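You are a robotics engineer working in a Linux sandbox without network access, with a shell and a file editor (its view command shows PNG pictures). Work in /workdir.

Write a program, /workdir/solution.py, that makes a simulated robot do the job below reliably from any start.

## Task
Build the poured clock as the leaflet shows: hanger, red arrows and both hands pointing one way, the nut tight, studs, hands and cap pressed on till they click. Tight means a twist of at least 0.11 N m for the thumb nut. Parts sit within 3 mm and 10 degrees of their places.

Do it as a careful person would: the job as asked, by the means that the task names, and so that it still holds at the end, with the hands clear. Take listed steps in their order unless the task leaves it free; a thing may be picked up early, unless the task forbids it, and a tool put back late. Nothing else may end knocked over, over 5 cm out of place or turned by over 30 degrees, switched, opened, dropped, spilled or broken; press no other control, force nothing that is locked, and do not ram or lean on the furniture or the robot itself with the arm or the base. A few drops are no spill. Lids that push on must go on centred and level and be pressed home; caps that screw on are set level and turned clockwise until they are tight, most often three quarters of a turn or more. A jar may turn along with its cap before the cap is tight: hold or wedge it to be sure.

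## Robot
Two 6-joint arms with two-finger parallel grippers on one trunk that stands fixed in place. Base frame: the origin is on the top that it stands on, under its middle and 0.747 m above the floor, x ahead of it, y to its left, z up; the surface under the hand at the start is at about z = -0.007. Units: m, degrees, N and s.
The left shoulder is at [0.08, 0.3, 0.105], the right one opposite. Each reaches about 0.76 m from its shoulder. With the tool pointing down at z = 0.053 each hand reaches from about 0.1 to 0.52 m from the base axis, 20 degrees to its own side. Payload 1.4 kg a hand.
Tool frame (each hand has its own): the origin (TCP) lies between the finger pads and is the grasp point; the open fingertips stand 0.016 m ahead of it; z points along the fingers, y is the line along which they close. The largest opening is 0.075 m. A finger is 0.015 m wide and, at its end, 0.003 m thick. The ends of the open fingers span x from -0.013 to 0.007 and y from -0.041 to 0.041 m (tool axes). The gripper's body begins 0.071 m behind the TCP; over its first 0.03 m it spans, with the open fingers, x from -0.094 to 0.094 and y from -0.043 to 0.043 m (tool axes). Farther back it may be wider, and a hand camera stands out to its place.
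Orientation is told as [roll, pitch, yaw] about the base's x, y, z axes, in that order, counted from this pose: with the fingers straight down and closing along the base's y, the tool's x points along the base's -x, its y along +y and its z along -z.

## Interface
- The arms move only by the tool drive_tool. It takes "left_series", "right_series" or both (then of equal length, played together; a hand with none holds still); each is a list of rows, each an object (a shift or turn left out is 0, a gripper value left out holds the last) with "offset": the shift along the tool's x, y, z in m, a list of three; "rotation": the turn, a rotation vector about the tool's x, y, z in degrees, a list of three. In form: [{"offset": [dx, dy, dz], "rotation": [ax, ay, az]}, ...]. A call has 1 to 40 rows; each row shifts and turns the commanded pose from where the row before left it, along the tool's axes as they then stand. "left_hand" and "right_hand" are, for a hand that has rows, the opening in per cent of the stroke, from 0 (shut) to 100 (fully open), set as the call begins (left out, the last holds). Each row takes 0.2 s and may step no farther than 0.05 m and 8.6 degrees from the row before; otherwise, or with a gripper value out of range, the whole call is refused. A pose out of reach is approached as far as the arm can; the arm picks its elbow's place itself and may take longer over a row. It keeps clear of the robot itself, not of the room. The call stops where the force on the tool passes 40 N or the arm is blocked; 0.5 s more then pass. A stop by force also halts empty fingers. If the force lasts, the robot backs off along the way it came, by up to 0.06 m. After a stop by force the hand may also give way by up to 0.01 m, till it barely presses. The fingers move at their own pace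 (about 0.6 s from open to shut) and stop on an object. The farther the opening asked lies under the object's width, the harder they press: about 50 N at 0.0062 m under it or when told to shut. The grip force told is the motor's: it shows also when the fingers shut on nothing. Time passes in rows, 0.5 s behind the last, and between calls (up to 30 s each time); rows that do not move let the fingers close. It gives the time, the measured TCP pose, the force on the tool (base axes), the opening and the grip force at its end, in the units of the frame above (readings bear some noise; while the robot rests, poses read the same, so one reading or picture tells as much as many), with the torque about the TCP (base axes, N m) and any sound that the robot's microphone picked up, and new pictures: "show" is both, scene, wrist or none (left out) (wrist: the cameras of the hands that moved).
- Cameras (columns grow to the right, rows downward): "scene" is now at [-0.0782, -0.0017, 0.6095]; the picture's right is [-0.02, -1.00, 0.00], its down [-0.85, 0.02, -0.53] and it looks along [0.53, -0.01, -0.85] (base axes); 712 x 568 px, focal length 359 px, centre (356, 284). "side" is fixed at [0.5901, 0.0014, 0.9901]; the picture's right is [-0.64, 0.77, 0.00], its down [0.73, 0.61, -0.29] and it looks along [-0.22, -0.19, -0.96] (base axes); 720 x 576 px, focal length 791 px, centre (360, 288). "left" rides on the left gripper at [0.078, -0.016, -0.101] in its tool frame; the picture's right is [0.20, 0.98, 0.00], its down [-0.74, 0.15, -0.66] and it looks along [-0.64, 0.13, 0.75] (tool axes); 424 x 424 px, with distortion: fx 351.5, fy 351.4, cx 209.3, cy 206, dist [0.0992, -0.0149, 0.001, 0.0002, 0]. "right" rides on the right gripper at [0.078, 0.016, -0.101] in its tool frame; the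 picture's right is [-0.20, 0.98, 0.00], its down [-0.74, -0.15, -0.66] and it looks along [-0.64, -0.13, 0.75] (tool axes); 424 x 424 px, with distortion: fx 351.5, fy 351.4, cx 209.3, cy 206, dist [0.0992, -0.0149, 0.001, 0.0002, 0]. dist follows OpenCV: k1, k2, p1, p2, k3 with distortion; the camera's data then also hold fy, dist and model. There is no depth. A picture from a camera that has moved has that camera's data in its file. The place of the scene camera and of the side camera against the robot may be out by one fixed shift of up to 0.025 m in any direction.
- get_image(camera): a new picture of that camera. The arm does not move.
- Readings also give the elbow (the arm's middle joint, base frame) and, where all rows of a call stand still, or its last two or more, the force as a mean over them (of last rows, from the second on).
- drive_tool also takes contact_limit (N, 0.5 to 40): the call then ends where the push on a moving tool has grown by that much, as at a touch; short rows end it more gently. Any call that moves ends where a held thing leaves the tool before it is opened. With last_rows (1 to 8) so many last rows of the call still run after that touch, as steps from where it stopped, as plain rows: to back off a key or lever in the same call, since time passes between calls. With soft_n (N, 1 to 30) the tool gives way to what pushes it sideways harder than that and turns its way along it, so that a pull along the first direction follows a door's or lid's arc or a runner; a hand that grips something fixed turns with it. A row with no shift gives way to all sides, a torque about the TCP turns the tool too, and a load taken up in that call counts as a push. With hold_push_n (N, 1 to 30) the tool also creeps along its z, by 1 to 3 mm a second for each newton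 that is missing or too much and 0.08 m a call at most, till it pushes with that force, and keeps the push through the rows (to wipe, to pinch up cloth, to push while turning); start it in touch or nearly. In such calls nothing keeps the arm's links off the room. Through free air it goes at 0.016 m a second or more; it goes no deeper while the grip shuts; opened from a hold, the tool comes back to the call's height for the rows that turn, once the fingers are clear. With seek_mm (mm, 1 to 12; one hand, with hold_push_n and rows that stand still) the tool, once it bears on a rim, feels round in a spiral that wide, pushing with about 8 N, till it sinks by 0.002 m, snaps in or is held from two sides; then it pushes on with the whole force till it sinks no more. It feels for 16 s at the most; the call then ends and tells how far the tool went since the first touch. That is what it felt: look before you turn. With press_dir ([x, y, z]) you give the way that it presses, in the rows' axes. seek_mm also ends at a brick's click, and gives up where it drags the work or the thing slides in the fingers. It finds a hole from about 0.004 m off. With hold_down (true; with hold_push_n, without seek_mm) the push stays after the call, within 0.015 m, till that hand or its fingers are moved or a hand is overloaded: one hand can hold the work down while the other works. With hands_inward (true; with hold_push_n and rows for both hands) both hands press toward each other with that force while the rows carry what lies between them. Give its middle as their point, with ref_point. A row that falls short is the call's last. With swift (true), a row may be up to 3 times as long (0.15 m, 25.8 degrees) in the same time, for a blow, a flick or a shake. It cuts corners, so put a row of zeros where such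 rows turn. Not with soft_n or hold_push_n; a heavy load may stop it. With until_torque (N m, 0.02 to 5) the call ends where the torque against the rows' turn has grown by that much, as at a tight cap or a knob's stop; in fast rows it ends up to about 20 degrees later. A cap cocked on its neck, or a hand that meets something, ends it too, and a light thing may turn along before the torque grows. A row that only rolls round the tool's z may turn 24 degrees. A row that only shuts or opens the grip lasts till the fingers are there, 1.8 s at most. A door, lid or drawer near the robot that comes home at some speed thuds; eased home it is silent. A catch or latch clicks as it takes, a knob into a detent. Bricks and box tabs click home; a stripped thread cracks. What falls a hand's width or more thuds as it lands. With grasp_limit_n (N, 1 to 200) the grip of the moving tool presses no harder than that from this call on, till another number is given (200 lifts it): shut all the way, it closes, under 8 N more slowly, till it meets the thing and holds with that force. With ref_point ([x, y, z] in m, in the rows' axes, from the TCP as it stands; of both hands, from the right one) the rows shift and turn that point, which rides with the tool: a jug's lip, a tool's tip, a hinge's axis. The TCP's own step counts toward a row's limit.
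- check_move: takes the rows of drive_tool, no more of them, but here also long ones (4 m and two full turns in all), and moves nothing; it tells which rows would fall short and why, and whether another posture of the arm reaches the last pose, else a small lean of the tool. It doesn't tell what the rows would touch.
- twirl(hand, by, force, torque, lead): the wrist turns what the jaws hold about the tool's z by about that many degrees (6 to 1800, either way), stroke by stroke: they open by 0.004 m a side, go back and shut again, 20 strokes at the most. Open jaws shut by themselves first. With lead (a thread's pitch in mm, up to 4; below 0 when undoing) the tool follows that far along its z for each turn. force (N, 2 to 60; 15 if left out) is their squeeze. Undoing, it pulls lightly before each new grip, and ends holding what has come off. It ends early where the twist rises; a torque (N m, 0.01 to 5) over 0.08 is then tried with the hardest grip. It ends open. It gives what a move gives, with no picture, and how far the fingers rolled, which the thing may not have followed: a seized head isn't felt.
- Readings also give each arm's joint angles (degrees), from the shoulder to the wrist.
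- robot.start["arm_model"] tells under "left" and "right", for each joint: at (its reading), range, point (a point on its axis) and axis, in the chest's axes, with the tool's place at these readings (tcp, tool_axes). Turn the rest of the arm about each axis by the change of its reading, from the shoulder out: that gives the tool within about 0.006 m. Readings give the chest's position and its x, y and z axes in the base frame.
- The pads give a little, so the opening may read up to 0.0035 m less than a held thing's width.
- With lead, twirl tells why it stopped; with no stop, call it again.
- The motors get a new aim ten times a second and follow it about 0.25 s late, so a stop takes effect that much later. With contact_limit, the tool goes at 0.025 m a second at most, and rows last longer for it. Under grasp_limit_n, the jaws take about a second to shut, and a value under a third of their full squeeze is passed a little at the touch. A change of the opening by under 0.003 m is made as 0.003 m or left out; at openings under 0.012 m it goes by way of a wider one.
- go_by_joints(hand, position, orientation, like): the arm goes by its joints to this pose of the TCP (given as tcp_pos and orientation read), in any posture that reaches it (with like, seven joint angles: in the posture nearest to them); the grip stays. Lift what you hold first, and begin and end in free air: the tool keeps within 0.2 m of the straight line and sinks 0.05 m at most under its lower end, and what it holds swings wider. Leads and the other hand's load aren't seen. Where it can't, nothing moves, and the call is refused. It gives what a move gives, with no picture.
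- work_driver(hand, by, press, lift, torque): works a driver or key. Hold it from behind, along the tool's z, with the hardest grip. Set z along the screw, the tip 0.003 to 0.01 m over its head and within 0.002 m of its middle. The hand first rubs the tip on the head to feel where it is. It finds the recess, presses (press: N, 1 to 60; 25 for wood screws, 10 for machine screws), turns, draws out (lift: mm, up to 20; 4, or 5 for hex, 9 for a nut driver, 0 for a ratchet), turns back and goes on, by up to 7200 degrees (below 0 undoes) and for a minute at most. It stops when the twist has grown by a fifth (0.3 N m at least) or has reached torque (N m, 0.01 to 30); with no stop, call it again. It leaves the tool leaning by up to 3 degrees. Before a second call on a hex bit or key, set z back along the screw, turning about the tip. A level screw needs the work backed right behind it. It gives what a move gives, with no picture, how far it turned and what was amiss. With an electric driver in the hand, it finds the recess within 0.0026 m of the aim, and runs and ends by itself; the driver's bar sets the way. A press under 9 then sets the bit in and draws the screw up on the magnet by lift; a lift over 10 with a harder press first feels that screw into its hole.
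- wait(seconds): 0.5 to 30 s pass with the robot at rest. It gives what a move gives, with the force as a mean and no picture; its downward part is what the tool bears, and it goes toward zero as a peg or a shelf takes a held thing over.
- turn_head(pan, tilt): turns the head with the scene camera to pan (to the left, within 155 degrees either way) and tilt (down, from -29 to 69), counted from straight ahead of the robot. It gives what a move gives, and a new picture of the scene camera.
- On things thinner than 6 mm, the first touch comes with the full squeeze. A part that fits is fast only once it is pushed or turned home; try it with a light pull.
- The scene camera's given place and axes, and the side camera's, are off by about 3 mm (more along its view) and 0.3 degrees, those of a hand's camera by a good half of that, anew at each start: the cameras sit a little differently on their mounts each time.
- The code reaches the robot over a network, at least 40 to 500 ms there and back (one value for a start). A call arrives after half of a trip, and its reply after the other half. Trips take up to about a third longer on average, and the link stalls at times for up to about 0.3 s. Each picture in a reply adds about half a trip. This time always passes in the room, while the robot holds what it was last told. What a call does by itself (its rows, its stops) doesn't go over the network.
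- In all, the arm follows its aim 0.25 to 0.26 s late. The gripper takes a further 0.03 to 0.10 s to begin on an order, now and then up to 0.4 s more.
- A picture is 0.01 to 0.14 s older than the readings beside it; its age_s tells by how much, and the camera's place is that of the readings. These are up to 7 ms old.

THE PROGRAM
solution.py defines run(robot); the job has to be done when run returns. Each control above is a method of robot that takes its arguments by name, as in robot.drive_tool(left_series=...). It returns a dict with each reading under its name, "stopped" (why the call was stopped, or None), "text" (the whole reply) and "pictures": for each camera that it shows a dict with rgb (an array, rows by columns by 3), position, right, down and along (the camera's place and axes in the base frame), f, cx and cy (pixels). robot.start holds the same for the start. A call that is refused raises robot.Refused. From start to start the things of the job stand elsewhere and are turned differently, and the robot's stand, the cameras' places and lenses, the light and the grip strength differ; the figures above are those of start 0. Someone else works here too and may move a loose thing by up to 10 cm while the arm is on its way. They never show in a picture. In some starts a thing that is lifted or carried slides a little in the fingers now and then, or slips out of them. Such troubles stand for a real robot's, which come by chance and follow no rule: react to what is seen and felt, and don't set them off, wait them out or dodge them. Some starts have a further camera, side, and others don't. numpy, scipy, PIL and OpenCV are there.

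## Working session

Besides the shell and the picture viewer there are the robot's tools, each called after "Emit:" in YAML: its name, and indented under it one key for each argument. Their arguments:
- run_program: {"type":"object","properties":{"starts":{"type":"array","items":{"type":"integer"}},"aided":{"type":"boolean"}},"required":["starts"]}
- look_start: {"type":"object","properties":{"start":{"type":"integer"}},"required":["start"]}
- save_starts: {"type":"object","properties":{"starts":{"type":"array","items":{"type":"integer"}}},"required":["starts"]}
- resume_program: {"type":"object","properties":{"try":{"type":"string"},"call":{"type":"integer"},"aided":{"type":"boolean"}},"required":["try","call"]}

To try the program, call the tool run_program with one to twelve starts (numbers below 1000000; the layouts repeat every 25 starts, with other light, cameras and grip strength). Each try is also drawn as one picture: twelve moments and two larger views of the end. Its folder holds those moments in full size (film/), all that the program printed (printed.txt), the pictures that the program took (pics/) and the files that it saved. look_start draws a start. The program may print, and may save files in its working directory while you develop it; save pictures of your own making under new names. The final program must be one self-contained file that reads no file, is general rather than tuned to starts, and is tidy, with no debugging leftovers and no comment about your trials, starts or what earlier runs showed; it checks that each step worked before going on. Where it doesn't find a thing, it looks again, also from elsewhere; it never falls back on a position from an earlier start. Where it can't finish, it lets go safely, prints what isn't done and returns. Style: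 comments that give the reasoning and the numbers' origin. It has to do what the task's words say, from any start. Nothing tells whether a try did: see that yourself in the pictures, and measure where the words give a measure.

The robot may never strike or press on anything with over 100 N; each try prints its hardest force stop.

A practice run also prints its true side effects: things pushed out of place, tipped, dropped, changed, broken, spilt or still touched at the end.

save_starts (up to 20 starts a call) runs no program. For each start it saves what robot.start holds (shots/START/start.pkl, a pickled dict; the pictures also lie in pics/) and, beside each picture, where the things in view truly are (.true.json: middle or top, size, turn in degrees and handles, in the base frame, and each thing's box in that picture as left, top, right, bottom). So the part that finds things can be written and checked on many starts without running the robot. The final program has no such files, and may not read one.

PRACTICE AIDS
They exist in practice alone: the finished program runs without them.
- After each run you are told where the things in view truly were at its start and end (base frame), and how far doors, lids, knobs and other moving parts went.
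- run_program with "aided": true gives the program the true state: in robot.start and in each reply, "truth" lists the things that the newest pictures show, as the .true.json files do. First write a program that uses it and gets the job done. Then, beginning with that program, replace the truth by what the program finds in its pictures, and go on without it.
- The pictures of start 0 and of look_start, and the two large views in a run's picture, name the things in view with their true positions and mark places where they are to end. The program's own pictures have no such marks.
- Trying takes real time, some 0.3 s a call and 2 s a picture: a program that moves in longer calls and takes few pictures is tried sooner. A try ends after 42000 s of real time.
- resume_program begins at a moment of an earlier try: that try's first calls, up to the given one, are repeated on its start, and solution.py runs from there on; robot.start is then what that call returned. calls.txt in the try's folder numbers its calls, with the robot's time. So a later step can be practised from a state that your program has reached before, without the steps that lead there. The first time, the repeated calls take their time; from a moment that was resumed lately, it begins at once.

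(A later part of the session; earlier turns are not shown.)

```bash
cd /workdir/dev; cat ../src/i_planning.py; sed -n 152,226p ../src/g_motion.py
```

```text
# ------------------------------------------------------------------ choosing grips

# For each part: its width between the pads, and the height on it at which it is held.
HOLDS = {"movement": (56, 10.5), "hanger": (22, -1.2), "rubber washer": (24, -0.3),
         "dial": (5, 2.5), "steel washer": (20, -1), "thumb nut": (22.5, 3), "stud": (12, 11),
         "hour hand": (15, 4.8), "minute hand": (15, 4.8), "cap": (12, 6), "board": (24, 14.5)}
TURNS = turn(Z, np.arange(0, 360, 10) * DEG)
REGRASP = 4                             # the cost of setting a part down to take it anew
ASKEW = np.sin(11 * DEG)                # pads that slant more don't square a part up
FAR = 655                               # from an arm's axis, where the usual grips grow unsure
MOST_PULL = 42                          # the board may end 50 mm out of place
RIM_WAY = 38                            # the fingers come at the dial's rim from this far
RIM_DROP = 9.5                          # and this far over it, to keep the lower one off the table


def gap_for(name):
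    """The opening with which the fingers go round a part."""
    return HOLDS[name][0] + (27 if name == "dial" else 11)


def pinch(height, leans):
    """Tool poses that have a point of the z axis 3.5 mm inside the fingers' lowest corner."""
    point = np.zeros(np.shape(leans) + (6,))
    point[..., X], point[..., Z] = np.clip(1.5 + 3 * np.sin(2 * leans), -0.5, 4), FINGER[0, 0] - 3.5
    tools = leaning(0, leans) @ twist(-point)
    tools[..., Z, 3] += height + 2 * np.cos(leans)
    return tools


def off_flats(tools):
    """A clock hand's hub grips like an octagon with a corner toward the blade. Gives how far the
    pads are off its flats, which is about how far their squeeze may turn it."""
    return abs(np.arctan2(tools[..., X, Y], tools[..., Y, Y]) % (np.pi / 4) - np.pi / 8)


def grips(name):
    """Tool poses in a part's axes, and their costs when turned about its axis by TURNS."""
    if name == "dial":
        # It is wider than the stroke, so it is pinched at its rim with the hand on its side.
        # Skewed by over 20 degrees, it has its hole at the very edge of the camera's view.
        skews, sides = grid((-20, 0, 20, 30), (-1, 1)).T
        tools = (shift(-68, 0, 2.5) @ leaning(-skews * sides * DEG, np.pi / 2)
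                 @ turn(Z, sides * np.pi / 2))
        return tools, np.outer(((skews - 4) / 25) ** 2 + 7 * (skews > 20), np.ones(len(TURNS)))
    tools = pinch(HOLDS[name][1], np.r_[-40:40:4, 40:66:2] * DEG)
    ways = np.zeros(len(TURNS))
    if name in KNOBS:
        # One that has fallen over is taken and set down with the hand leaning opposite ways.
        # The fingertips' corners then have to stay within both its side and its end.
        leans = np.outer([-1, 1], np.r_[42:66:3, 70:125:10, 129:151:3, 165]).ravel() * DEG
        over = leaning(0, leans)
        corners = apply(over, np.array([[-4, 0, 16.5], [7, 0, 16.5]]))
        over[:, X, 3] = np.sign(leans) * (5.2 - abs(corners[..., X]).max(1))
        over[:, Z, 3] = np.where(abs(leans) < 95 * DEG,
                                 HOLDS[name][1] - 4.5 - corners[..., Z].min(1),
                                 SHAPES[name].corners[:, Z].max() - 1 - corners[..., Z].max(1))
        return np.r_[tools, over], np.repeat([0, 2], [len(tools), len(over)])[:, None] + ways
    if name == "movement":
        ways[np.arange(len(TURNS)) % 9 > 0] = np.inf
    elif name == "hanger":              # by its edges, beside the hole or clear of the movement
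        ways[1:] = np.inf
        places = [shift(y=y) @ TURNS[way] for y in (4, 43) for way in (9, 27)]
        return (np.concatenate([place @ tools for place in places]),
                np.repeat([0, 0, 1.5, 1.5], len(tools))[:, None] + ways)
    elif name.endswith("hand"):         # on its flats, and with no finger over the blade
        ways = 1.5 * (off_flats(TURNS) > 5 * DEG) + 1.2 * (abs(TURNS[:, X, X]) > 0.6)
    return tools, np.tile(ways, (len(tools), 1))


def rim_tip(angle):
    return shift(-75) @ turn(Y, angle) @ shift(75, 0, RIM_DROP)


def attitudes(name, taking):
    """How a grip may be tipped against a part that lies free, with the costs."""
    if name == "dial":                  # so steep that the gripper's body clears the table
        return [(rim_tip(angle), (2 * angle) ** 4) for angle in DEG * np.arange(13, 36, 3)]
    options, middle = [(np.eye(4), 0)], HOLDS[name][1]
    if taking and middle < 3.5:         # off its pedestal, the fingers can't reach below it
        options.append((shift(z=3.5 - middle), 14 if middle < -0.5 else 6))
    if taking and name in PRESSED + ("thumb nut",):
        # Rolled, the hand reaches farther, but may have to take the part anew.
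        options += [(shift(z=middle + (angle / 32) ** 2) @ turn(X, angle * DEG) @ shift(z=-middle),
                     3 + (angle / 12) ** 2 + REGRASP * (abs(angle) > 8))
                    for angle in ((-8, 8) if name in KNOBS else np.r_[-44:-7:6, 8:45:6])]
    return options


def on_blade(part, tools):
    """Whether an open finger would stand on the blade of a clock hand."""
    if not part.name.endswith("hand"):
        return False
    x, y, z = np.moveaxis(apply(tools, finger_points(gap_for(part.name))[:24]), -1, 0)
    return ((abs(x) < 8) & (y > 6) & (z < 1.8)).any(-1)


def topples(lying):
    """A knob that is to lie on its side may be let go of on its edge; it settles by itself."""
    return [(inv(lying) @ shift(z=6 + abs(angle) / 10) @ turn(Y, angle * DEG) @ shift(z=-6) @ lying,
             abs(angle) / 12) for angle in range(-24, 25, 12)]


class Station:
    """A place where a part is taken up or set down, turned by any of TURNS. The part has to
    go straight up or down below the height top, and is let go of under the height end;
    the hand makes for the height aim."""

    def __init__(self, parent, local, tips, top=0.0, end=1.2, aim=-2.0, lying=np.eye(4)):
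        self.parent, self.local, self.lying = parent, local, lying
        self.top, self.end, self.aim = top, end, aim
        self.tips, self.tip_costs = (np.array(each) for each in zip(*tips))
        self.poses = local @ TURNS @ lying
        # The hand's heading for [way of the grip, turn of the part].
        steps = np.arange(len(TURNS))
        self.heading = (steps[:, None] * (lying[Z, Z] > 0.5) + steps) % len(TURNS)
        self.barred = np.zeros(len(TURNS))          # the cost of letting the part lie so
        self.onward = np.zeros(len(TURNS))          # the cost of the rest of its way
        self.is_seat = False


class Planner(Finder):
    def awkwardness(self, arm, relief, tools, gap, lift, spare=3 * DEG):
        """Cost of working at these tool poses and up to lift over them; inf if impossible."""
        flat = tools.reshape(-1, 4, 4)
        cost = np.full(len(flat), np.inf)
        # Where the camera or the gripper's back would be under the table, nothing else counts.
        backs = apply(flat, np.array([[100, 0, -90], [-93, 0, -71]]))[..., Z].min(1)
        some = np.flatnonzero(backs > self.table.pose[Z, 3])
        joints = arm.joints_at(np.array([flat[some], raised(flat[some], lift)]))
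        room = np.minimum(joint_room(joints), np.nan_to_num(joints[..., 2]) - STRAIGHT).min(0)
        fine = room > spare
        if fine.any():
            flat, joints, room = flat[some[fine]], joints[0, fine], room[fine]
            crowding = relief.crowding(arm, flat, gap)
            cost[some[fine]] = (np.where(crowding >= BLOCKED, np.inf, 0.7 * crowding)
                                + 4 * np.exp((STRAIGHT - joints[:, 2]) / (16 * DEG))
                                + 2 * np.exp(-room / (5 * DEG)) + 0.1 * (joints[:, 4:] ** 2).sum(1)
                                + 2 * (1 + flat[:, Z, Z]))
        return cost.reshape(tools.shape[:-2])

    def station_costs(self, arm, relief, part, station, tools, spare=3 * DEG):
        """Costs of the grips at a station as [grip, heading, tip]."""
        low = (station.end if station.top else 0) + 2.5 * (part is arm.held)
        tools = raised(station.parent.pose @ station.poses[:, None] @ station.tips
                       @ tools[:, None, None], low)
        gap = gap_for(part.name)
        cost = self.awkwardness(arm, relief, tools, gap, station.top + 10 - low, spare)
        if part.name == "dial":
            cost = np.maximum(cost, self.awkwardness(arm, relief, tools @ shift(z=-RIM_WAY),
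                                                     gap, 20, spare))
        if station.is_seat and part.name in PRESSED:
            camera = (tools @ arm.camera.local)[..., :3, 3]
            # To press, the soft wrist is aimed far inward, where the camera would meet the foot.
            cost += np.interp(norm(camera[..., :2] - arm.axis, axis=-1), (120, 190), (4, 0))
            # From low down it sees neither the dial's holes nor which way a blade points.
            height = camera[..., Z] - (station.parent.pose @ station.local)[Z, 3] - low
            if part.name == "stud":
                cost += np.interp(height, (0, 35), (3, 0))
            elif part.name.endswith("hand"):
                cost += np.interp(height, (36, 41, 60), (10, 1, 0))
        return cost + station.tip_costs

    def station_of(self, part):
        """Where the part is now."""
        top = 50 if part.name == "dial" else 0 if part.root is part else 7
        on_movement = part.within(self.kit["movement"])[:3, 3]
        if part.name != "movement" and norm(on_movement[:2]) < 6:
            top = SHAFT[-1][1] - on_movement[Z]
        return Station(part, np.eye(4), attitudes(part.name, True), top, 0)

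    def free_spots(self, part):
        """Clear places on the table: between the arms, and in easy reach of each."""
        relief, floor = self.relief(self.arms[0], [part]), self.table.pose[Z, 3]
        room = Relief.CELL * cv2.distanceTransform(np.uint8(relief.heights[0] < floor + 1),
                                                   cv2.DIST_L2, 5)[::5, ::5]
        points = Relief.ORIGIN + 5 * Relief.CELL * np.argwhere(room >= 0)
        room = room.ravel() - norm(part.shape.corners[:, :2], axis=1).max()
        merit, spots = np.where(room > 15, np.minimum(room, 80), -np.inf), []
        for wish in [(280, 0)] * 2 + [(330, 330), (330, -330)] * 2:
            best = np.argmax(merit - 0.25 * norm(points - wish, axis=1))
            spots.append(points[best])
            merit[norm(points - points[best], axis=1) < 110] = -np.inf
        return spots

    def rests(self, part, seat):
        """Where the part can be set down on its way, to be taken with another grip or hand."""
        tips = attitudes(part.name, False)
        if part.name == "dial":
            on_puck = raised(self.kit["puck"].within(self.table), 35)
            return [Station(self.table, on_puck, tips, 0, 3)]
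        if part.name == "hanger":       # it can't be taken off the table, and won't lie on a post
            rest = Station(seat.parent, seat.local, tips, seat.top, seat.end, seat.aim)
            # Unless its tail sticks out squarely, a finger lands on the movement's corner.
            skew = np.arccos(abs(TURNS[:, X, :2]).max(1)) / DEG
            rest.barred = np.interp(skew, (0, 10, 21), (0, 0.5, 4), right=np.inf)
            return [rest]
        if part.name.endswith("washer"):
            return [Station(self.kit["board"], shift(*ON_BOARD[part.name][:2], 18), tips, 7, 3, 0)]
        stands = tilt_of(part.pose) < 0.7 and part.root.parent is self.table
        ways = resting_poses(part)[:1 if stands else 2]
        ways = [(ways[0], tips)] + [(lying, topples(lying)) for way in ways[1:]
                                    for lying in (way, way @ turn(Z, np.pi))]
        return [Station(self.table, shift(*spot), tips, lying=lying)
                for spot in self.free_spots(part) for lying, tips in ways]

    def plan(self, part, seats, detour=False):
        """The stations on the part's way with their onward costs, by value iteration, and
        the best first grip as its cost, its arm and its pose in the part's axes."""
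        tools, own = grips(part.name)
        reliefs = [self.relief(arm, [part]) for arm in self.arms]

        def costs(station):             # [arm, grip, heading, tip]
            return np.array([self.station_costs(arm, relief, part, station, tools)
                             for arm, relief in zip(self.arms, reliefs)])

        def carried():                  # [arm, grip, way]
            return own + np.min([(table + station.onward).min(-1)
                                 for station, table in tables.items()], 0)

        here = self.station_of(part)
        poses = TURNS[:, None] @ here.tips @ tools[:, None, None]
        first = costs(here) + np.where(on_blade(part, poses), np.inf, 0)
        tables = {seat: costs(seat).min(-1)[..., seat.heading] for seat in seats}
        if detour or (first + carried()[..., None]).min() > first.min() + REGRASP + 4:
            rests = self.rests(part, seats[0])
            for rest in rests:
                rest.onward[:] = np.inf
                tables[rest] = costs(rest).min(-1)[..., rest.heading]
            for _ in range(3):
                onward = REGRASP + carried()[..., None]
                for rest in rests:
                    rest.onward = rest.barred + (tables[rest] + onward).min((0, 1, 2))
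        total = first + carried()[..., None]

        def likeness(pose):
            return np.exp(-(norm(poses[..., :3, :3] - pose[:3, :3], axis=(3, 4)) / 0.4) ** 2)

        for arm, tool in self.failed:
            total[self.arms.index(arm)] += 3 * likeness(inv(part.pose) @ tool)
        for tries in range(200):        # near the robot, its own check has the last word
            side, grip, way, tip = np.unravel_index(total.argmin(), total.shape)
            arm, tool = self.arms[side], part.pose @ poses[grip, way, tip]
            if total.min() == np.inf or isinstance(part.parent, Arm):
                break
            self.make_way_for(arm)
            steps = circle(12 if tries < 20 else 4, corners=4)
            around = [shift(*step) for step in steps] + [shift(z=11)]
            before = shift(z=-RIM_WAY * (part.name == "dial"))
            if arm.allows(arm.joints_at(np.r_[[tool @ before], around @ tool])):
                break
            if arm.opening > gap_for(part.name) + 4:    # the check goes by the present opening
                arm.set_opening(gap_for(part.name))
                continue
            total[side] += likeness(poses[grip, way, tip])
            total[side, grip, way, tip] = np.inf
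        if total.min() == np.inf and len(tables) == len(seats):
            return self.plan(part, seats, detour=True)
        log("plan", part.name, self.arms[side].name, "lean", round(tilt_of(tools[grip] @ DOWN) / DEG), "way", way, "tip", tip, "cost", total.min().round(1), "pick", first.min().round(1), len(tables), "stations")  #dev
        return list(tables), total.min(), arm, inv(part.pose) @ tool

    def plan_scoop(self, knob):
        """Far out, the camera looks so flatly that it tells a knob's distance poorly, and the
        hand may have to roll to reach it. So the knob is taken like a ball, however it lies, with
        the lower finger down at its foot. Gives the arm and the grip, if there is one."""
        rolls, leans = grid(np.arange(-45, 46, 3), np.arange(-42, 58, 3)).T * DEG
        middle = apply(knob.pose, np.array([[0, 0, 9 if knob.name == "stud" else 5]]))[0]
        tools = shift(*middle) @ turn(Z, np.c_[0:360:6] * DEG) @ turn(X, rolls) @ pinch(0, leans)
        gap, foot = gap_for(knob.name), apply(knob.pose, knob.shape.corners)[:, Z].min()
        rise = foot + 1.3 - apply(tools, finger_points(gap)[:12])[..., Z].min(-1)
        tools[..., Z, 3] += rise
        # The pads widen backward, so too far is better than too short.
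        tools[..., :2, 3] += tools[..., :2, Z] * np.clip(1 - rise / 2, 1, 3)[..., None]
        own = (rolls / (12 * DEG)) ** 2 + rise + 3 * abs(tools[..., :3, Y] @ knob.pose[:3, Z])
        costs = np.array([own + self.awkwardness(arm, self.relief(arm, [knob]), tools, gap, 10)
                          for arm in self.arms])
        side, way, tip = np.unravel_index(costs.argmin(), costs.shape)
        log("plan scoop", rolls[tip] / DEG, leans[tip] / DEG, rise[way, tip].round(1), costs.min().round(1))  #dev
        return costs.min() < np.inf and (self.arms[side], inv(knob.pose) @ tools[way, tip])

    def plan_pull(self, part):
        """The arm, its grip on the board's middle bar, and the clear way along the table that
        brings a part on the board nearest to it."""
        board = self.kit["board"]
        arm = min(self.arms, key=lambda arm: norm(part.pose[:2, 3] - arm.axis))
        inward = arm.axis - part.pose[:2, 3]
        others = self.relief(arm, [thing for thing in self.things if thing.root is board])
        top = apply(board.pose, at_height(grid(range(-90, 91, 10), range(-110, 111, 10)), 6))
        lengths, angles = grid(np.linspace(0, MOST_PULL, 6), np.arange(-60, 61, 15) * DEG).T
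        ways = lengths[:, None] * turn(Z, angles + np.arctan2(inward[Y], inward[X]))[:, :3, X]
        touching = top[:, Z] < others.height(top + ways[:, None], 1)
        gains = lengths * np.cos(angles) * (touching <= touching[0]).all(1)
        way = ways[gains.argmax()]
        grips = np.concatenate([shift(x, -30) @ TURNS[side] @ pinch(14.5, np.r_[-40:60:4] * DEG)
                                for x in (-60, -20, 20, 60) for side in (0, 18)])
        tools, gap = board.pose @ grips, gap_for(board.name)
        cost = (self.awkwardness(arm, self.relief(arm), tools, gap, 15)
                + self.awkwardness(arm, others, shift(*way) @ tools, gap, 15))
        log("plan pull", way, gains.max(), cost.min())  #dev
        return gains.max() > 10 and cost.min() < np.inf and (arm, grips[cost.argmin()], way)

    def choose_place(self, arm, stations):
        """The best station for the held part as it truly sits in the fingers, and the pose
        in the axes of the station's parent to which it is brought."""
        part = arm.held
        grip, relief = inv(part.within(arm)), self.relief(arm)
        ahead = -grip[:2, 3] if part.name == "dial" else [grip[Y, Y], -grip[X, Y]]
        way = round(np.arctan2(ahead[Y], ahead[X]) / (10 * DEG)) % len(TURNS)
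        askew = part.name != "dial" and abs(grip[Z, Y]) > ASKEW
        best = np.inf, None, None
        for station in stations:
            if askew and station.is_seat:
                continue
            heading = station.heading[way]
            cost = station.onward[:, None] + self.station_costs(
                arm, relief, part, station, (TURNS[-way] @ grip)[None], 0.3 * DEG)[0, heading]
            step, tip = np.unravel_index(cost.argmin(), cost.shape)
            if cost.min() < best[0]:
                best = (cost.min(), station,
                        station.poses[heading[step]] @ station.tips[tip] @ TURNS[-way])
        return best[1:]

    def seats(self, part):
        """Where the part belongs; a stud may go into any free hole."""
        z, *heights = SEATS[part.name]
        level = [(turn(Y, 10 * DEG * (part.name == "dial")), 0)]    # as tipped as its hole allows
        if part.name == "movement":
            seats = [Station(self.kit["holder"], shift(z=z), level, 6.2, *heights)]
        elif part.name == "stud":
            taken = [stud.local[:2, 3] for stud in self.studs if stud in self.done]
            seats = [Station(self.kit["dial"], hole, level, 4.6, *heights)
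                     for hole in raised(HOLES, z)
                     if all(norm(hole[:2, 3] - other) > 10 for other in taken)]
        else:
            # Screwing the nut down drags these two clockwise by a few degrees.
            local = shift(z=z) @ turn(Z, {"hanger": 4, "dial": 3}.get(part.name, 0) * DEG)
            seats = [Station(self.kit["movement"], local, level, SHAFT[-1][1] - z, *heights)]
        for seat in seats:
            seat.is_seat = True
            seat.onward[1:] = 0 if part.name in ROUND else np.inf
        return seats
    @staticmethod
    def is_parked(arm):
        return abs(arm.aim - PARKED).max() < 2 * DEG

    def park(self, arm):
        if not self.is_parked(arm):
            arm.drive(self.route(arm, PARKED, arm.opening)[0])

    def make_way_for(self, arm):
        """Only one arm is out over the table at a time."""
        self.park(self.arms[arm.side > 0])

    def travel(self, arm, tool, opening=None):
        self.make_way_for(arm)
        goal = arm.joints_at(tool)
        if joint_room(goal) < -DEG:
            raise Trouble(f"a pose is out of the {arm.name} arm's reach")
        for _ in range(2):
            way, clear = self.route(arm, goal, opening or arm.opening)
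            if clear:
                arm.trim = np.zeros(6)
                arm.drive([*way, goal, goal], opening)
                return arm.resync()
            self.park(arm)
        raise NoWay(f"there is no clear way for the {arm.name} arm")

    def look(self, arm):
        self.last = self.picture(arm)
        return self.observe(self.last)

    def viewpoint(self, arm, point, distance, slant, roll, across):
        """Cost and pose of the tool that shows the point above the gap between the fingers,
        seen at about that slant from straight above, with the wrist rolled about so far, and
        with the line of sight square to the direction across."""
        sight = (arm.camera.local @ [0, -0.25 * distance, 0.97 * distance, 1])[:3]
        yaws, leans = grid(np.arange(0, 360, 10), np.arange(-25, 56, 8)).T * DEG
        # At the end of its reach, the hand looks down steeply only when it is rolled over.
        tools = leaning(yaws, leans) @ turn(Z, np.c_[[0, -112, 112]] * DEG)
        tools = shift(*point) @ tools.reshape(-1, 4, 4) @ shift(*-sight)
        joints = arm.joints_at(tools)
        fine = joint_room(joints) > 4 * DEG
        if not fine.any():
            return np.inf, None
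        tools, joints = tools[fine], joints[fine]
        # The arm may not be calibrated yet, so it must also be clear 20 mm lower down.
        relief = self.relief(arm)
        crowding = relief.crowding(arm, raised(tools, -20), STROKE, arm.load)
        sights = ((tools @ arm.camera.local)[:, :3, 3] - point) / distance
        if distance < 260:
            # A small thing should be seen down to its foot. From under 170 mm the fingers allow
            # only flat views; if those are barred, one from farther off is better.
            rays = point + sights[:, None] * np.c_[12:120:3] - [0, 0, 6]
            barred = (rays[..., Z] < relief.height(rays, 0)).any(1)
            crowding += barred * (BLOCKED if distance < 170 else 5)
        cost = (np.where(crowding >= BLOCKED, np.inf, 0.3 * crowding) + 0.5 * abs(joints[:, 4])
                + 2 * abs(np.arccos(sights[:, Z].clip(-1, 1)) - slant * DEG)
                + 0.5 * abs(joints[:, 5] - roll * DEG) + 6 * (sights @ across) ** 2
                + np.interp(joints[:, 2] / DEG, (22, 32), (0.5, 0))
                + np.interp(joint_room(joints) / DEG, (4, 9), (0.5, 0)))
        return cost.min(), tools[cost.argmin()]

    def view(self, point, distance, slant=35, roll=0.0, arms=None, across=(0, 0, 0)):
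        """Looks at a point with the hand camera that gets there best. Gives what it saw."""
        self.last = None
        for farther in (0, 30, 70, 150, 260) if distance < 350 else (0, -50, -100, -160):
            offers = [(*self.viewpoint(arm, point, distance + farther, slant, roll, across), arm)
                      for arm in arms or self.arms]
            # An arm that is out already is sooner there; one that holds a part sees less.
            cost, tool, arm = min(offers, key=lambda offer: offer[0] + 2 * bool(offer[2].held)
                                  + 0.4 * self.is_parked(offer[2]))
            if cost < np.inf:
                with contextlib.suppress(NoWay):
                    self.travel(arm, tool, None if arm.held else STROKE)
                    return self.look(arm)
        return set()
```

```bash
cd /workdir; ls; ls runs | tail -15; wc -l src/*.py
```

```text
dev
keep
pics
runs
shots
solution.py
src
src_bak17
src_bak18
src_ctx10
start0
v
093_start207
093_start208
093_start209
094_start160
094_start161
094_start162
094_start163
094_start164
094_start165
094_start166
094_start168
094_start169
094_start170
094_start171
094_start172
   142 src/a_base.py
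   261 src/b_shapes.py
   111 src/c_belief.py
   308 src/d_vision.py
   294 src/e_arm.py
   221 src/f_world.py
   226 src/g_motion.py
   268 src/h_search.py
   340 src/i_planning.py
   433 src/j_handling.py
   170 src/k_job.py
  2774 total
```

```bash
cd /workdir; cat src/j_handling.py
```

```text
# ------------------------------------------------------------------ taking and setting down

GRASP_TOLERANCE = (1.5, 1.5, 1.2)       # about the scatter with which the soft joints come to rest
PUSHES = (2, 8, 14, 20, 25, 29, 32)     # N; push fits take 5 to about 25
MOST_WRIST_TORQUE = 4500                # N mm; it winds the soft wrist up by 26 degrees
# The heights over their seats at which the small parts can catch.
LEDGES = {name: [top - SEATS[name][0] for _, top in SHAFT] for name in ON_BOARD} | {"stud": [4.4]}
TIGHT = 0.16                            # N m; the task asks for 0.11


class Handler(Planner):
    def above(self, arm, tool, height):
        """The tool raised. At the end of the arm's reach it also comes nearer, close to the
        robot it goes ahead, and failing that it rises less."""
        inward = (arm.axis - tool[:2, 3]) / norm(arm.axis - tool[:2, 3])
        drifts = [*np.outer([0, 0.15, 0.3, 0.6], inward), (0.4, 0), (0.9, 0), -0.9 * inward]
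        for share, drift in itertools.product((1, 0.7, 0.4), drifts):
            pose = shift(*np.multiply([*drift, share], height)) @ tool
            joints = arm.joints_at(pose)
            if (joint_room(joints) > DEG and self.walls.crowding(arm, pose[None], 0) < BLOCKED
                    and arm.allows(joints[None])):
                return pose
        return raised(tool, 10)

    def rise(self, arm, straight, more=22):
        clear = self.above(arm, arm.pose, straight + 4)
        arm.follow([*between(arm.pose, clear, 6), *between(clear, self.above(arm, clear, more), 9)],
                   False)

    def expect(self, arm, *things):
        """Looks, and makes sure of these things or of something that lies on them."""
        seen = self.look(arm)
        for thing in things:
            if any(other is thing or other.rests_on(thing) for other in seen):
                continue
            # On wood, a knob's outline may be too faint to fit.
            if not (thing.name in KNOBS and thing.parent in seen and self.last.cover(thing) > 30):
                raise Trouble(f"the {thing.name} is not seen where it should be")

    def close_in(self, arm, goal, tolerance):
        """Moves and looks until the tool is within the tolerance of goal(). The joints stick
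        and slip, so each try is a new draw; the tolerance widens a little with each."""
        for attempt in range(7):
            arm.move(goal())
            self.look(arm)
            miss = goal()[:3, 3] - arm.pose[:3, 3]
            log("   miss", miss)  #dev
            if (abs(miss) < np.multiply(tolerance, 1 + 0.12 * attempt)).all():
                return
            if arm.leant:
                break
        if norm(miss) > 4:
            raise Trouble(f"the {arm.name} hand does not get to where it is sent")

    @staticmethod
    def holds(arm, part):
        """The pads give, so the opening reads up to 3.5 mm under the width."""
        return -4.2 < arm.opening - HOLDS[part.name][0] < 2.5

    def shut(self, arm, part, force=200):
        arm.set_opening(0, grasp_limit_n=15 if part.name == "rubber washer" else force)
        if arm.opening > HOLDS[part.name][0]:
            arm.set_opening(0)
        if not self.holds(arm, part):
            raise Trouble(f"the fingers did not close on the {part.name}")

    def reach_round(self, part, arm, grip):
        top, gap = self.station_of(part).top, gap_for(part.name)
        self.travel(arm, self.above(arm, part.pose @ grip, max(30, top + 12)), gap + 8)
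        self.expect(arm, part.parent if top > 7 else part)      # on the shaft, it stays put
        arm.move(raised(part.pose @ grip, 10), opening=gap)
        self.look(arm)
        self.close_in(arm, lambda: part.pose @ grip, GRASP_TOLERANCE)

    def grasp(self, part, arm, grip):
        self.reach_round(part, arm, grip)
        if rolled := abs((part.pose @ grip)[Z, Y]) > ASKEW:
            # Any higher, the upper finger would miss; by a knob the lower one rides on the table.
            if part.name in KNOBS:
                arm.push(part.middle, [(0, 0, -1.2)] * 3)
            else:
                arm.follow([raised(part.pose @ grip, -3.5)], False)
        self.shut(arm, part, 15 if rolled or abs(grip[Z, Y]) > ASKEW else 200)
        if part.root is not part:
            part.root.loosen(doubt(0.3, 0, 0, 0.2))
        # The closing pads push the part to their middle and turn its faces along theirs,
        # unless it jams askew, which keeps them farther apart.
        local = part.within(arm)
        across, middle = local[Y, :3], np.array([*grip[:2, 3] * (part.name == "hanger"),
                                                 max(0, HOLDS[part.name][1])])
        face = np.round(across) if part.name in ("movement", "hanger") else across * [1, 1, 0]
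        if arm.opening > HOLDS[part.name][0] - 0.4:
            face = across
        part.hand_over(arm, shift(*middle - across * (local @ [*middle, 1])[Y])
                       @ twist([0, 0, 0, *np.cross(face / norm(face), across)]) @ shift(*-middle))
        part.loosen(doubt(0.4, 0.25, 1, 1))
        if part.name.endswith("hand"):
            part.loosen(doubt(yaw=1 + 0.6 * off_flats(grip) / DEG))
        arm.held = part

    def take(self, part, arm, grip):
        top = self.station_of(part).top
        self.grasp(part, arm, grip)
        self.rise(arm, top)
        self.look(arm)
        log("   in hand", untwist(grip @ part.within(arm)) * [1, 1, 1, 57, 57, 57])  #dev

    def pull_board(self, arm, grip, way):
        """Slides the board along the table, slowly, as the clock hands lie loose on it."""
        board = self.kit["board"]
        self.reach_round(board, arm, grip)
        self.shut(arm, board, 7)
        self.pulled, start = True, arm.pose
        arm.move(shift(*way) @ start, 2.5, free=False, opening=0, grasp_limit_n=25)
        board.hand_over(self.table, shift(*(inv(board.pose) @ (arm.pose - start))[:2, 3]))
        board.loosen(doubt(3, 0, 0, 3))
        arm.follow([arm.pose], False)           # else the arm would spring on as it lets go
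        arm.set_opening(gap_for(board.name))
        self.rise(arm, 15)
        self.locate(board)

    @staticmethod
    def rocking(dial):
        """The dial's rim is taken with the hand pitched, and the closing fingers rock it up
        over the puck's far edge, 113 mm away. Gives the shift with which the hand follows."""
        normal = dial[:3, Z]
        sine = norm(normal[:2])
        return 113 * np.r_[normal[:2] / sine * (1 - normal[Z]), sine] - RIM_DROP * normal

    def take_dial(self, dial, arm, grip):
        self.travel(arm, dial.pose @ grip @ shift(z=-RIM_WAY), gap_for("dial"))
        self.expect(arm, dial)
        self.close_in(arm, lambda: dial.pose @ grip @ shift(z=10 - RIM_WAY), 2)
        self.close_in(arm, lambda: dial.pose @ grip, 1.8)
        normal = grip[:3, Y] * np.sign(grip[Z, Y])
        ahead = turn(Z, np.arctan2(normal[Y], normal[X]))
        rocked = ahead @ rim_tip(np.arccos(normal[Z])) @ inv(ahead)
        dial.put(arm, inv(grip) @ rocked, doubt(3, 0.7, 1, 2.5))
        arm.held = dial
        half = shift(*self.rocking(dial.pose) / 2)
        start = arm.pose
        arm.move(half @ start, 10, opening=14)
        arm.move(half @ half @ start, 10, opening=0, grasp_limit_n=200)     # before it slides off
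        self.shut(arm, dial)
        self.kit["puck"].loosen(doubt(2))
        self.rise(arm, 0)
        self.look(arm)

    def lower(self, arm, station, place):
        """Feeds the held part down to place(). The holes have tenths of a millimetre to spare,
        less than the arm can aim; so a part that catches is eased in, or lifted and set again."""
        part, bias = arm.held, np.zeros(3)

        def tool(height):
            return shift(*bias) @ raised(place(), height) @ inv(part.within(arm))

        def offset():
            self.look(arm)
            log("   off", (part.pose - place())[:3, 3])  #dev
            return (part.pose - place())[:3, 3]

        self.close_in(arm, lambda: tool(station.top + 5), (1.2, 1.2, 2.5))
        off, caught = (part.pose - place())[:3, 3], False
        for _ in range(16):
            target = max(station.aim, off[Z] - (6 if caught else 9))
            heights = np.arange(target, max(off[Z], target + 1) + 4 * caught, 2.5)[::-1]
            if caught:
                heights = [off[Z] + 5] * 2 + [*heights]
            arm.follow([tool(height) for height in heights], False)
            off = offset()
            bias = np.clip(bias - 0.3 * off * [1, 1, 0], -2.5, 2.5)
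            caught, ledge = off[Z] > target + 3, off[Z]
            # If it looks centred, the error lies along the line of sight.
            sight, aside = (part.pose - arm.camera.pose)[:3, 3], norm(off[:2])
            ways = [sight, -sight] if aside < 0.8 else [-off, off] if aside < 2 else [-off]
            for way in ways:
                if caught and off[Z] > station.end and not arm.clicked:
                    self.ease_in(arm, np.arctan2(way[Y], way[X]))
                    log("   off ~")  #dev
                    off = offset()
                    caught = off[Z] > ledge - 1.5
            # A stud has but one edge to get past.
            sunk = part.name == "stud" and ledge > max(target + 5, off[Z] + 2.3)
            if off[Z] <= station.end and target < station.aim + 2 or sunk or arm.clicked:
                if norm(off[:2]) > (4 if part.name in KNOBS + ("movement",) else 8):
                    raise Trouble(f"the {part.name} went down beside its place")
                return
            # A picture tells little of a small part's distance; the edge that it rests on does.
            miss = min(np.subtract(LEDGES.get(part.name, [99]), off[Z]), key=abs)
            if caught and station.is_seat and abs(miss) < 2.8:
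                farther = shift(*miss * sight[Z] * sight / (sight @ sight))
                part.hand_over(arm, inv(part.pose) @ farther @ part.pose)
                log("   off ledge", round(miss, 1))  #dev
        raise Trouble(f"the {part.name} does not go into its place")

    def set_down(self, arm, local):
        """Lowers the held part until the table holds the arm back; a picture of the bare top
        does not tell its height."""
        part = arm.held

        def tool(height):
            return raised(self.table.pose @ local, height) @ inv(part.within(arm))

        self.close_in(arm, lambda: tool(8), 3)
        for height in range(1, -16, -3):
            arm.follow([tool(height)], False)
            if arm.pose[Z, 3] > tool(height)[Z, 3] + 4:
                pose, slopes = part.seen_from(self.table)
                log("   touch", round(pose[Z, 3] - local[Z, 3], 1))  #dev
                self.belief.update(pose[Z:3, :3] @ slopes[:3], (local - pose)[Z:3, 3])
                return arm.follow([raised(arm.pose, -1.5)], False)
        raise Trouble(f"the {part.name} does not meet the table")

    def lay_aside(self, arm):
        """Lays the held part on a clear spot, just as it hangs from the fingers. These point
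        down, or for the dial nearly ahead."""
        part, spot = arm.held, self.free_spots(arm.held)[2 + (arm.side < 0)]
        tool = DOWN
        if part.name == "dial":
            tool = leaning(0, 65 * DEG) @ turn(Z, np.pi / 2 * np.sign(part.within(arm)[Y, Z]))
        lowest = apply(tool, np.r_[arm.load, finger_points(arm.opening) + [0, 0, 2]])[:, Z].min()
        middle = apply(tool, arm.load).mean(0)
        tool = self.table.pose @ shift(*spot - middle[:2], -lowest) @ tool
        self.travel(arm, raised(tool, 30))
        self.set_down(arm, inv(self.table.pose) @ tool @ part.within(arm))
        arm.held = None
        part.hand_over(self.table)
        arm.set_opening(gap_for(part.name))
        self.rise(arm, 30)

    @staticmethod
    def ease_in(arm, heading):
        """Slides a part over the edge it has caught on, tipped so that one side dips in and
        stops it at the right place, and levels it there. A peg dips its front, a ring its back."""
        part = arm.held
        if part.name == "movement":             # corner first
            corner = yaw_of(part.pose) + np.pi / 4
            heading = corner + np.pi / 2 * round((heading - corner) / (np.pi / 2))
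        ahead, across = turn(Z, heading)[:3, :2].T
        tip = (4 if part.name in ("movement", "stud") else -4) * DEG
        force, tipped, twisted = np.array([[0, 0.7, 1.4, 1.8, 1.8, 1.4, 1.2, 1.2, 1.2, 1.2, 0.5, 0],
                                           [0.6, 1, 1, 1, 1, 0.5, 0, 0, 0, 0, 0, 0],
                                           [0, 0, 0, 0, 0, 2, 2, 0.7, -0.7, -2, 0, 0]])[..., None]
        turns = tipped * tip * across + twisted * [0, 0, DEG]
        arm.push(part.pose[:3, 3], force * ahead - [0, 0, 4], turns)

    def press(self, arm):
        """Pushes the held part down with a slight wobble, ever harder, until it clicks."""
        wobble = 1.2 * DEG * np.array([[1, 0, 0], [0, 1, 0], [-1, 0, 0], [0, -1, 0], [0, 0, 0]])
        point, start, force = arm.held.pose[:3, 3], arm.joints, 2
        # The studs' holes lie outside the holder's posts, so the clock would tip. A push toward
        # the middle sets the movement against the far bracket, where friction then locks it.
        inward = 3.5 / 60 * (self.kit["dial"].pose[:3, 3] - point) * [1, 1, 0]
        lever = norm((link_poses(arm.side, start)[3][:3, 3] - point)[:2])
        with contextlib.suppress(Stopped):
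            for harder in PUSHES:
                if not arm.clicked and harder * lever < MOST_WRIST_TORQUE:
                    forces = inward - np.outer(np.linspace(force, harder, 5), [0, 0, 1])
                    arm.push(point, forces, wobble, start)
                    force = harder
        log("   press", force, arm.clicked, round(lever))  #dev
        # About a newton stays on, so that the unwinding joints can't lift the clock by the part.
        arm.drive(np.linspace(arm.aim, start + 0.06 * (arm.aim - start), 9)[1:])
        if arm.clicked:
            self.done.append(arm.held)

    def put(self, arm, station, local):
        part = arm.held
        if not station:
            self.lay_aside(arm)
            raise Trouble(f"the {part.name} suits no place as it was held")
        if part.name == "dial" and not station.is_seat:
            local = shift(*self.rocking(local)) @ local

        def place():
            return station.parent.pose @ local

        over = raised(place(), station.top + 6) @ inv(part.within(arm))
        self.travel(arm, self.above(arm, over, 14))
        self.expect(arm, *[] if station.parent is self.table else [station.parent.root])
        arm.clicked = False
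        if station.parent is self.table and part.name != "dial":
            self.set_down(arm, local)
        else:
            self.lower(arm, station, place)
        if station.is_seat and part.name in PRESSED:
            self.press(arm)
        self.let_go(arm, station)

    def let_go(self, arm, station):
        part, arm.held = arm.held, None
        part.hand_over(station.parent)
        if part.name != "dial":
            arm.set_opening(gap_for(part.name) + 2)
            self.rise(arm, station.top, 28)
        else:
            if station.is_seat:
                arm.set_opening(29)     # the lower finger just clears the holder's posts
            else:
                # The soft wrist gives way first, so the dial is level before it can slide off.
                arm.move(shift(*-self.rocking(part.pose)) @ arm.pose, 8, free=False)
                arm.set_opening(13)
                arm.set_opening(gap_for("dial"))
            self.back_out(arm)
            self.rise(arm, 0, 50)
        self.settle(part, station, arm)

    @staticmethod
    def back_out(arm):
        """Draws the lower finger from under the dial; if it rose, it would lever the clock up."""
        ahead = arm.pose[:2, Z] / norm(arm.pose[:2, Z])
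        arm.move(shift(*-RIM_WAY * ahead, -1) @ arm.pose, 6, free=False)

    def settle(self, part, station, arm):
        """Finds where a part that was let go of has come to rest: in place, or caught over it."""
        spin = turn(Z, yaw_of(inv(station.local) @ part.local @ inv(station.lying)))
        yaw = 0 if part.name in ROUND and station.is_seat else 3
        caught = station.parent, part.local, doubt(1, 2, 3, yaw)
        part.put(station.parent, station.local @ spin @ station.lying,
                 doubt(0.35 if station.top else 2, 0.3, 0.3, yaw, station.lying))
        part.root.loosen(doubt(0.3, 0, 0, 0.2, part.root.local))
        if part.rests_on(movement := self.kit["movement"]):
            movement.loosen(doubt(0.5))             # it has 0.8 mm of play in the holder
        if station.is_seat and part.name.endswith("washer"):
            self.look(arm)              # it was seen going down round the shaft, and can't leave it
        elif part.name in KNOBS and not station.is_seat:
            self.locate(part)
        elif not self.confirm(part, arm):
            if not (self.last and self.try_poses(self.last, part, [caught])[0] > 0):
                raise Trouble(f"the {part.name} is not seen where it was set down")

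    def strokes(self, point, opening, without):
        """The arm that can turn farthest about the vertical through a point, and its tool's
        poses about that point, counter-clockwise and 8 degrees apart."""
        best = 0, None, None
        for arm in self.arms:
            relief = self.relief(arm, without)
            for lean in (0, 10, -10, 20, 30, 40):
                tools = turn(Z, np.arange(0, 720, 8) * DEG) @ pinch(1.5, lean * DEG)
                cost = self.awkwardness(arm, relief, shift(*point) @ tools, opening, 8)
                ends = np.flatnonzero(np.isinf(cost))
                for first, last in zip(ends + 1, ends[1:]):
                    merit = (1 / (1 + 0.1 * cost[first:last])).sum()
                    if last - first > 3 and merit > best[0]:
                        best = merit, arm, tools[first:last]
        if not best[0]:
            raise Trouble("no hand can turn there")
        return best[1:]

    def align_dial(self, least):
        """Turns the loose dial on the shaft with the open fingertips, unless its arrow is
        between that angle and 6 degrees counter-clockwise of the movement's. Gives the angle."""
        dial, movement = self.kit["dial"], self.kit["movement"]
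        for attempt in range(4):
            angle = yaw_of(dial.within(movement))
            log("   spin", round(angle / DEG, 1)), log_truth(dial)  #dev
            if least < angle < 6 * DEG:
                break
            arm, tools = self.strokes(raised(dial.pose, 5)[:3, 3], 72, [dial])
            span = 8 * DEG * (len(tools) - 2)
            # The fingers slip a little, so each try goes farther.
            swing = np.clip(2 * DEG - angle - np.sign(angle) * (1 + 2 * attempt) * DEG, -span, span)
            first = turn(Z, -swing / 2) @ tools[len(tools) // 2]

            def tool(height=5):
                return shift(*raised(dial.pose, 5 + height)[:3, 3]) @ first

            self.travel(arm, self.above(arm, tool(0), 45), 72)
            self.expect(arm, dial)
            self.close_in(arm, tool, (1.5, 1.5, 2.5))
            arm.move(tool(-3), 3)
            top, force = raised(dial.pose, 5)[:3, 3], [0, 0, -7]
            arm.push(top, np.outer([0.5, 1, 1], force))         # now both fingers bear
            angles = np.r_[np.linspace(0, swing, 3 + int(abs(swing) / (6 * DEG))), [swing] * 3]
            shares = [1] * (len(angles) - 2) + [0.5, 0]
            arm.push(top, np.outer(shares, force), np.outer(angles, [0, 0, 1]))
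            dial.hand_over(dial.parent, turn(Z, 0.7 * swing))
            dial.loosen(doubt(yaw=5))
            self.rise(arm, 30)
            if not self.confirm(dial):
                raise Trouble("the dial's arrow is not seen")
        if abs(angle := yaw_of(dial.within(movement))) > 7 * DEG:
            raise Trouble("the dial does not follow the fingers")
        return angle

    def tighten(self):
        """Screws the nut down in strokes about the true vertical, until two strokes in a row
        end on its torque. It has 6 mm to go with a pitch of 1 mm."""
        nut, movement, dial = (self.kit[name] for name in ("thumb nut", "movement", "dial"))
        gap = gap_for(nut.name)
        arm, tools = self.strokes(raised(movement.pose, NUT_DOWN + 3.5)[:3, 3], gap, [nut])
        turned, stops, back, limit = 0, 0, None, -4.5 * DEG

        def grips(height):
            return shift(*raised(nut.pose, 3.5 + height)[:3, 3]) @ tools

        while turned < 12 * 360:
            if back is None:
                self.travel(arm, self.above(arm, grips(0)[-1], 35), gap)
            else:
                arm.follow([*between(arm.pose, grips(6)[back]), *grips(6)[back:]], False)
            self.expect(arm, movement.root)
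            drift, height = yaw_of(dial.within(movement)), nut.within(movement)[Z, 3] - NUT_DOWN
            log("   stroke", turned, stops, f"height {height:.1f} drift {drift / DEG:.1f}"), log_truth(nut, dial)  #dev
            if stops >= 2 and height < 1.5:
                return self.rise(arm, 30)
            if drift < limit and not stops and height > 0.5:    # the loose dial creeps along
                self.rise(arm, 30)
                limit = min(limit, self.align_dial(-2 * DEG) - DEG)
                turned, back = turned + 200, None
                continue
            self.close_in(arm, lambda: grips(0)[-1], (1.5, 1.5, 1.5))
            self.shut(arm, nut, 7)      # slowly: a jerk would turn the movement under the dial
            arm.drive([arm.aim], 0, grasp_limit_n=200)
            # A light push starts the thread; near the end short rows keep the stop gentle.
            way = grips(-4 if height > 4.5 else -2.5)[::-1]
            if height < 1.5:
                way = np.concatenate([between(*ends, turn_step=4.5 * DEG)
                                      for ends in zip(way, way[1:])])
            try:
                arm.follow(way, False, until_torque=TIGHT)
                stops = 0
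            except Stopped as stop:
                stops += "torque" in str(stop)
            arm.set_opening(gap)
            back = norm(tools[:, :3, :3] - arm.pose[:3, :3], axis=(1, 2)).argmin()
            angle = 8 * (len(tools) - 1 - back)
            turned += max(angle, 100)
            nut.hand_over(movement, shift(z=-np.clip(height, 0, angle / 360)))
            nut.loosen(doubt(0.05, 0.3))
            dial.loosen(doubt(0.1, 0, 0, 1))
            movement.loosen(doubt(0.3))
        raise Trouble("the thumb nut does not get tight")
```

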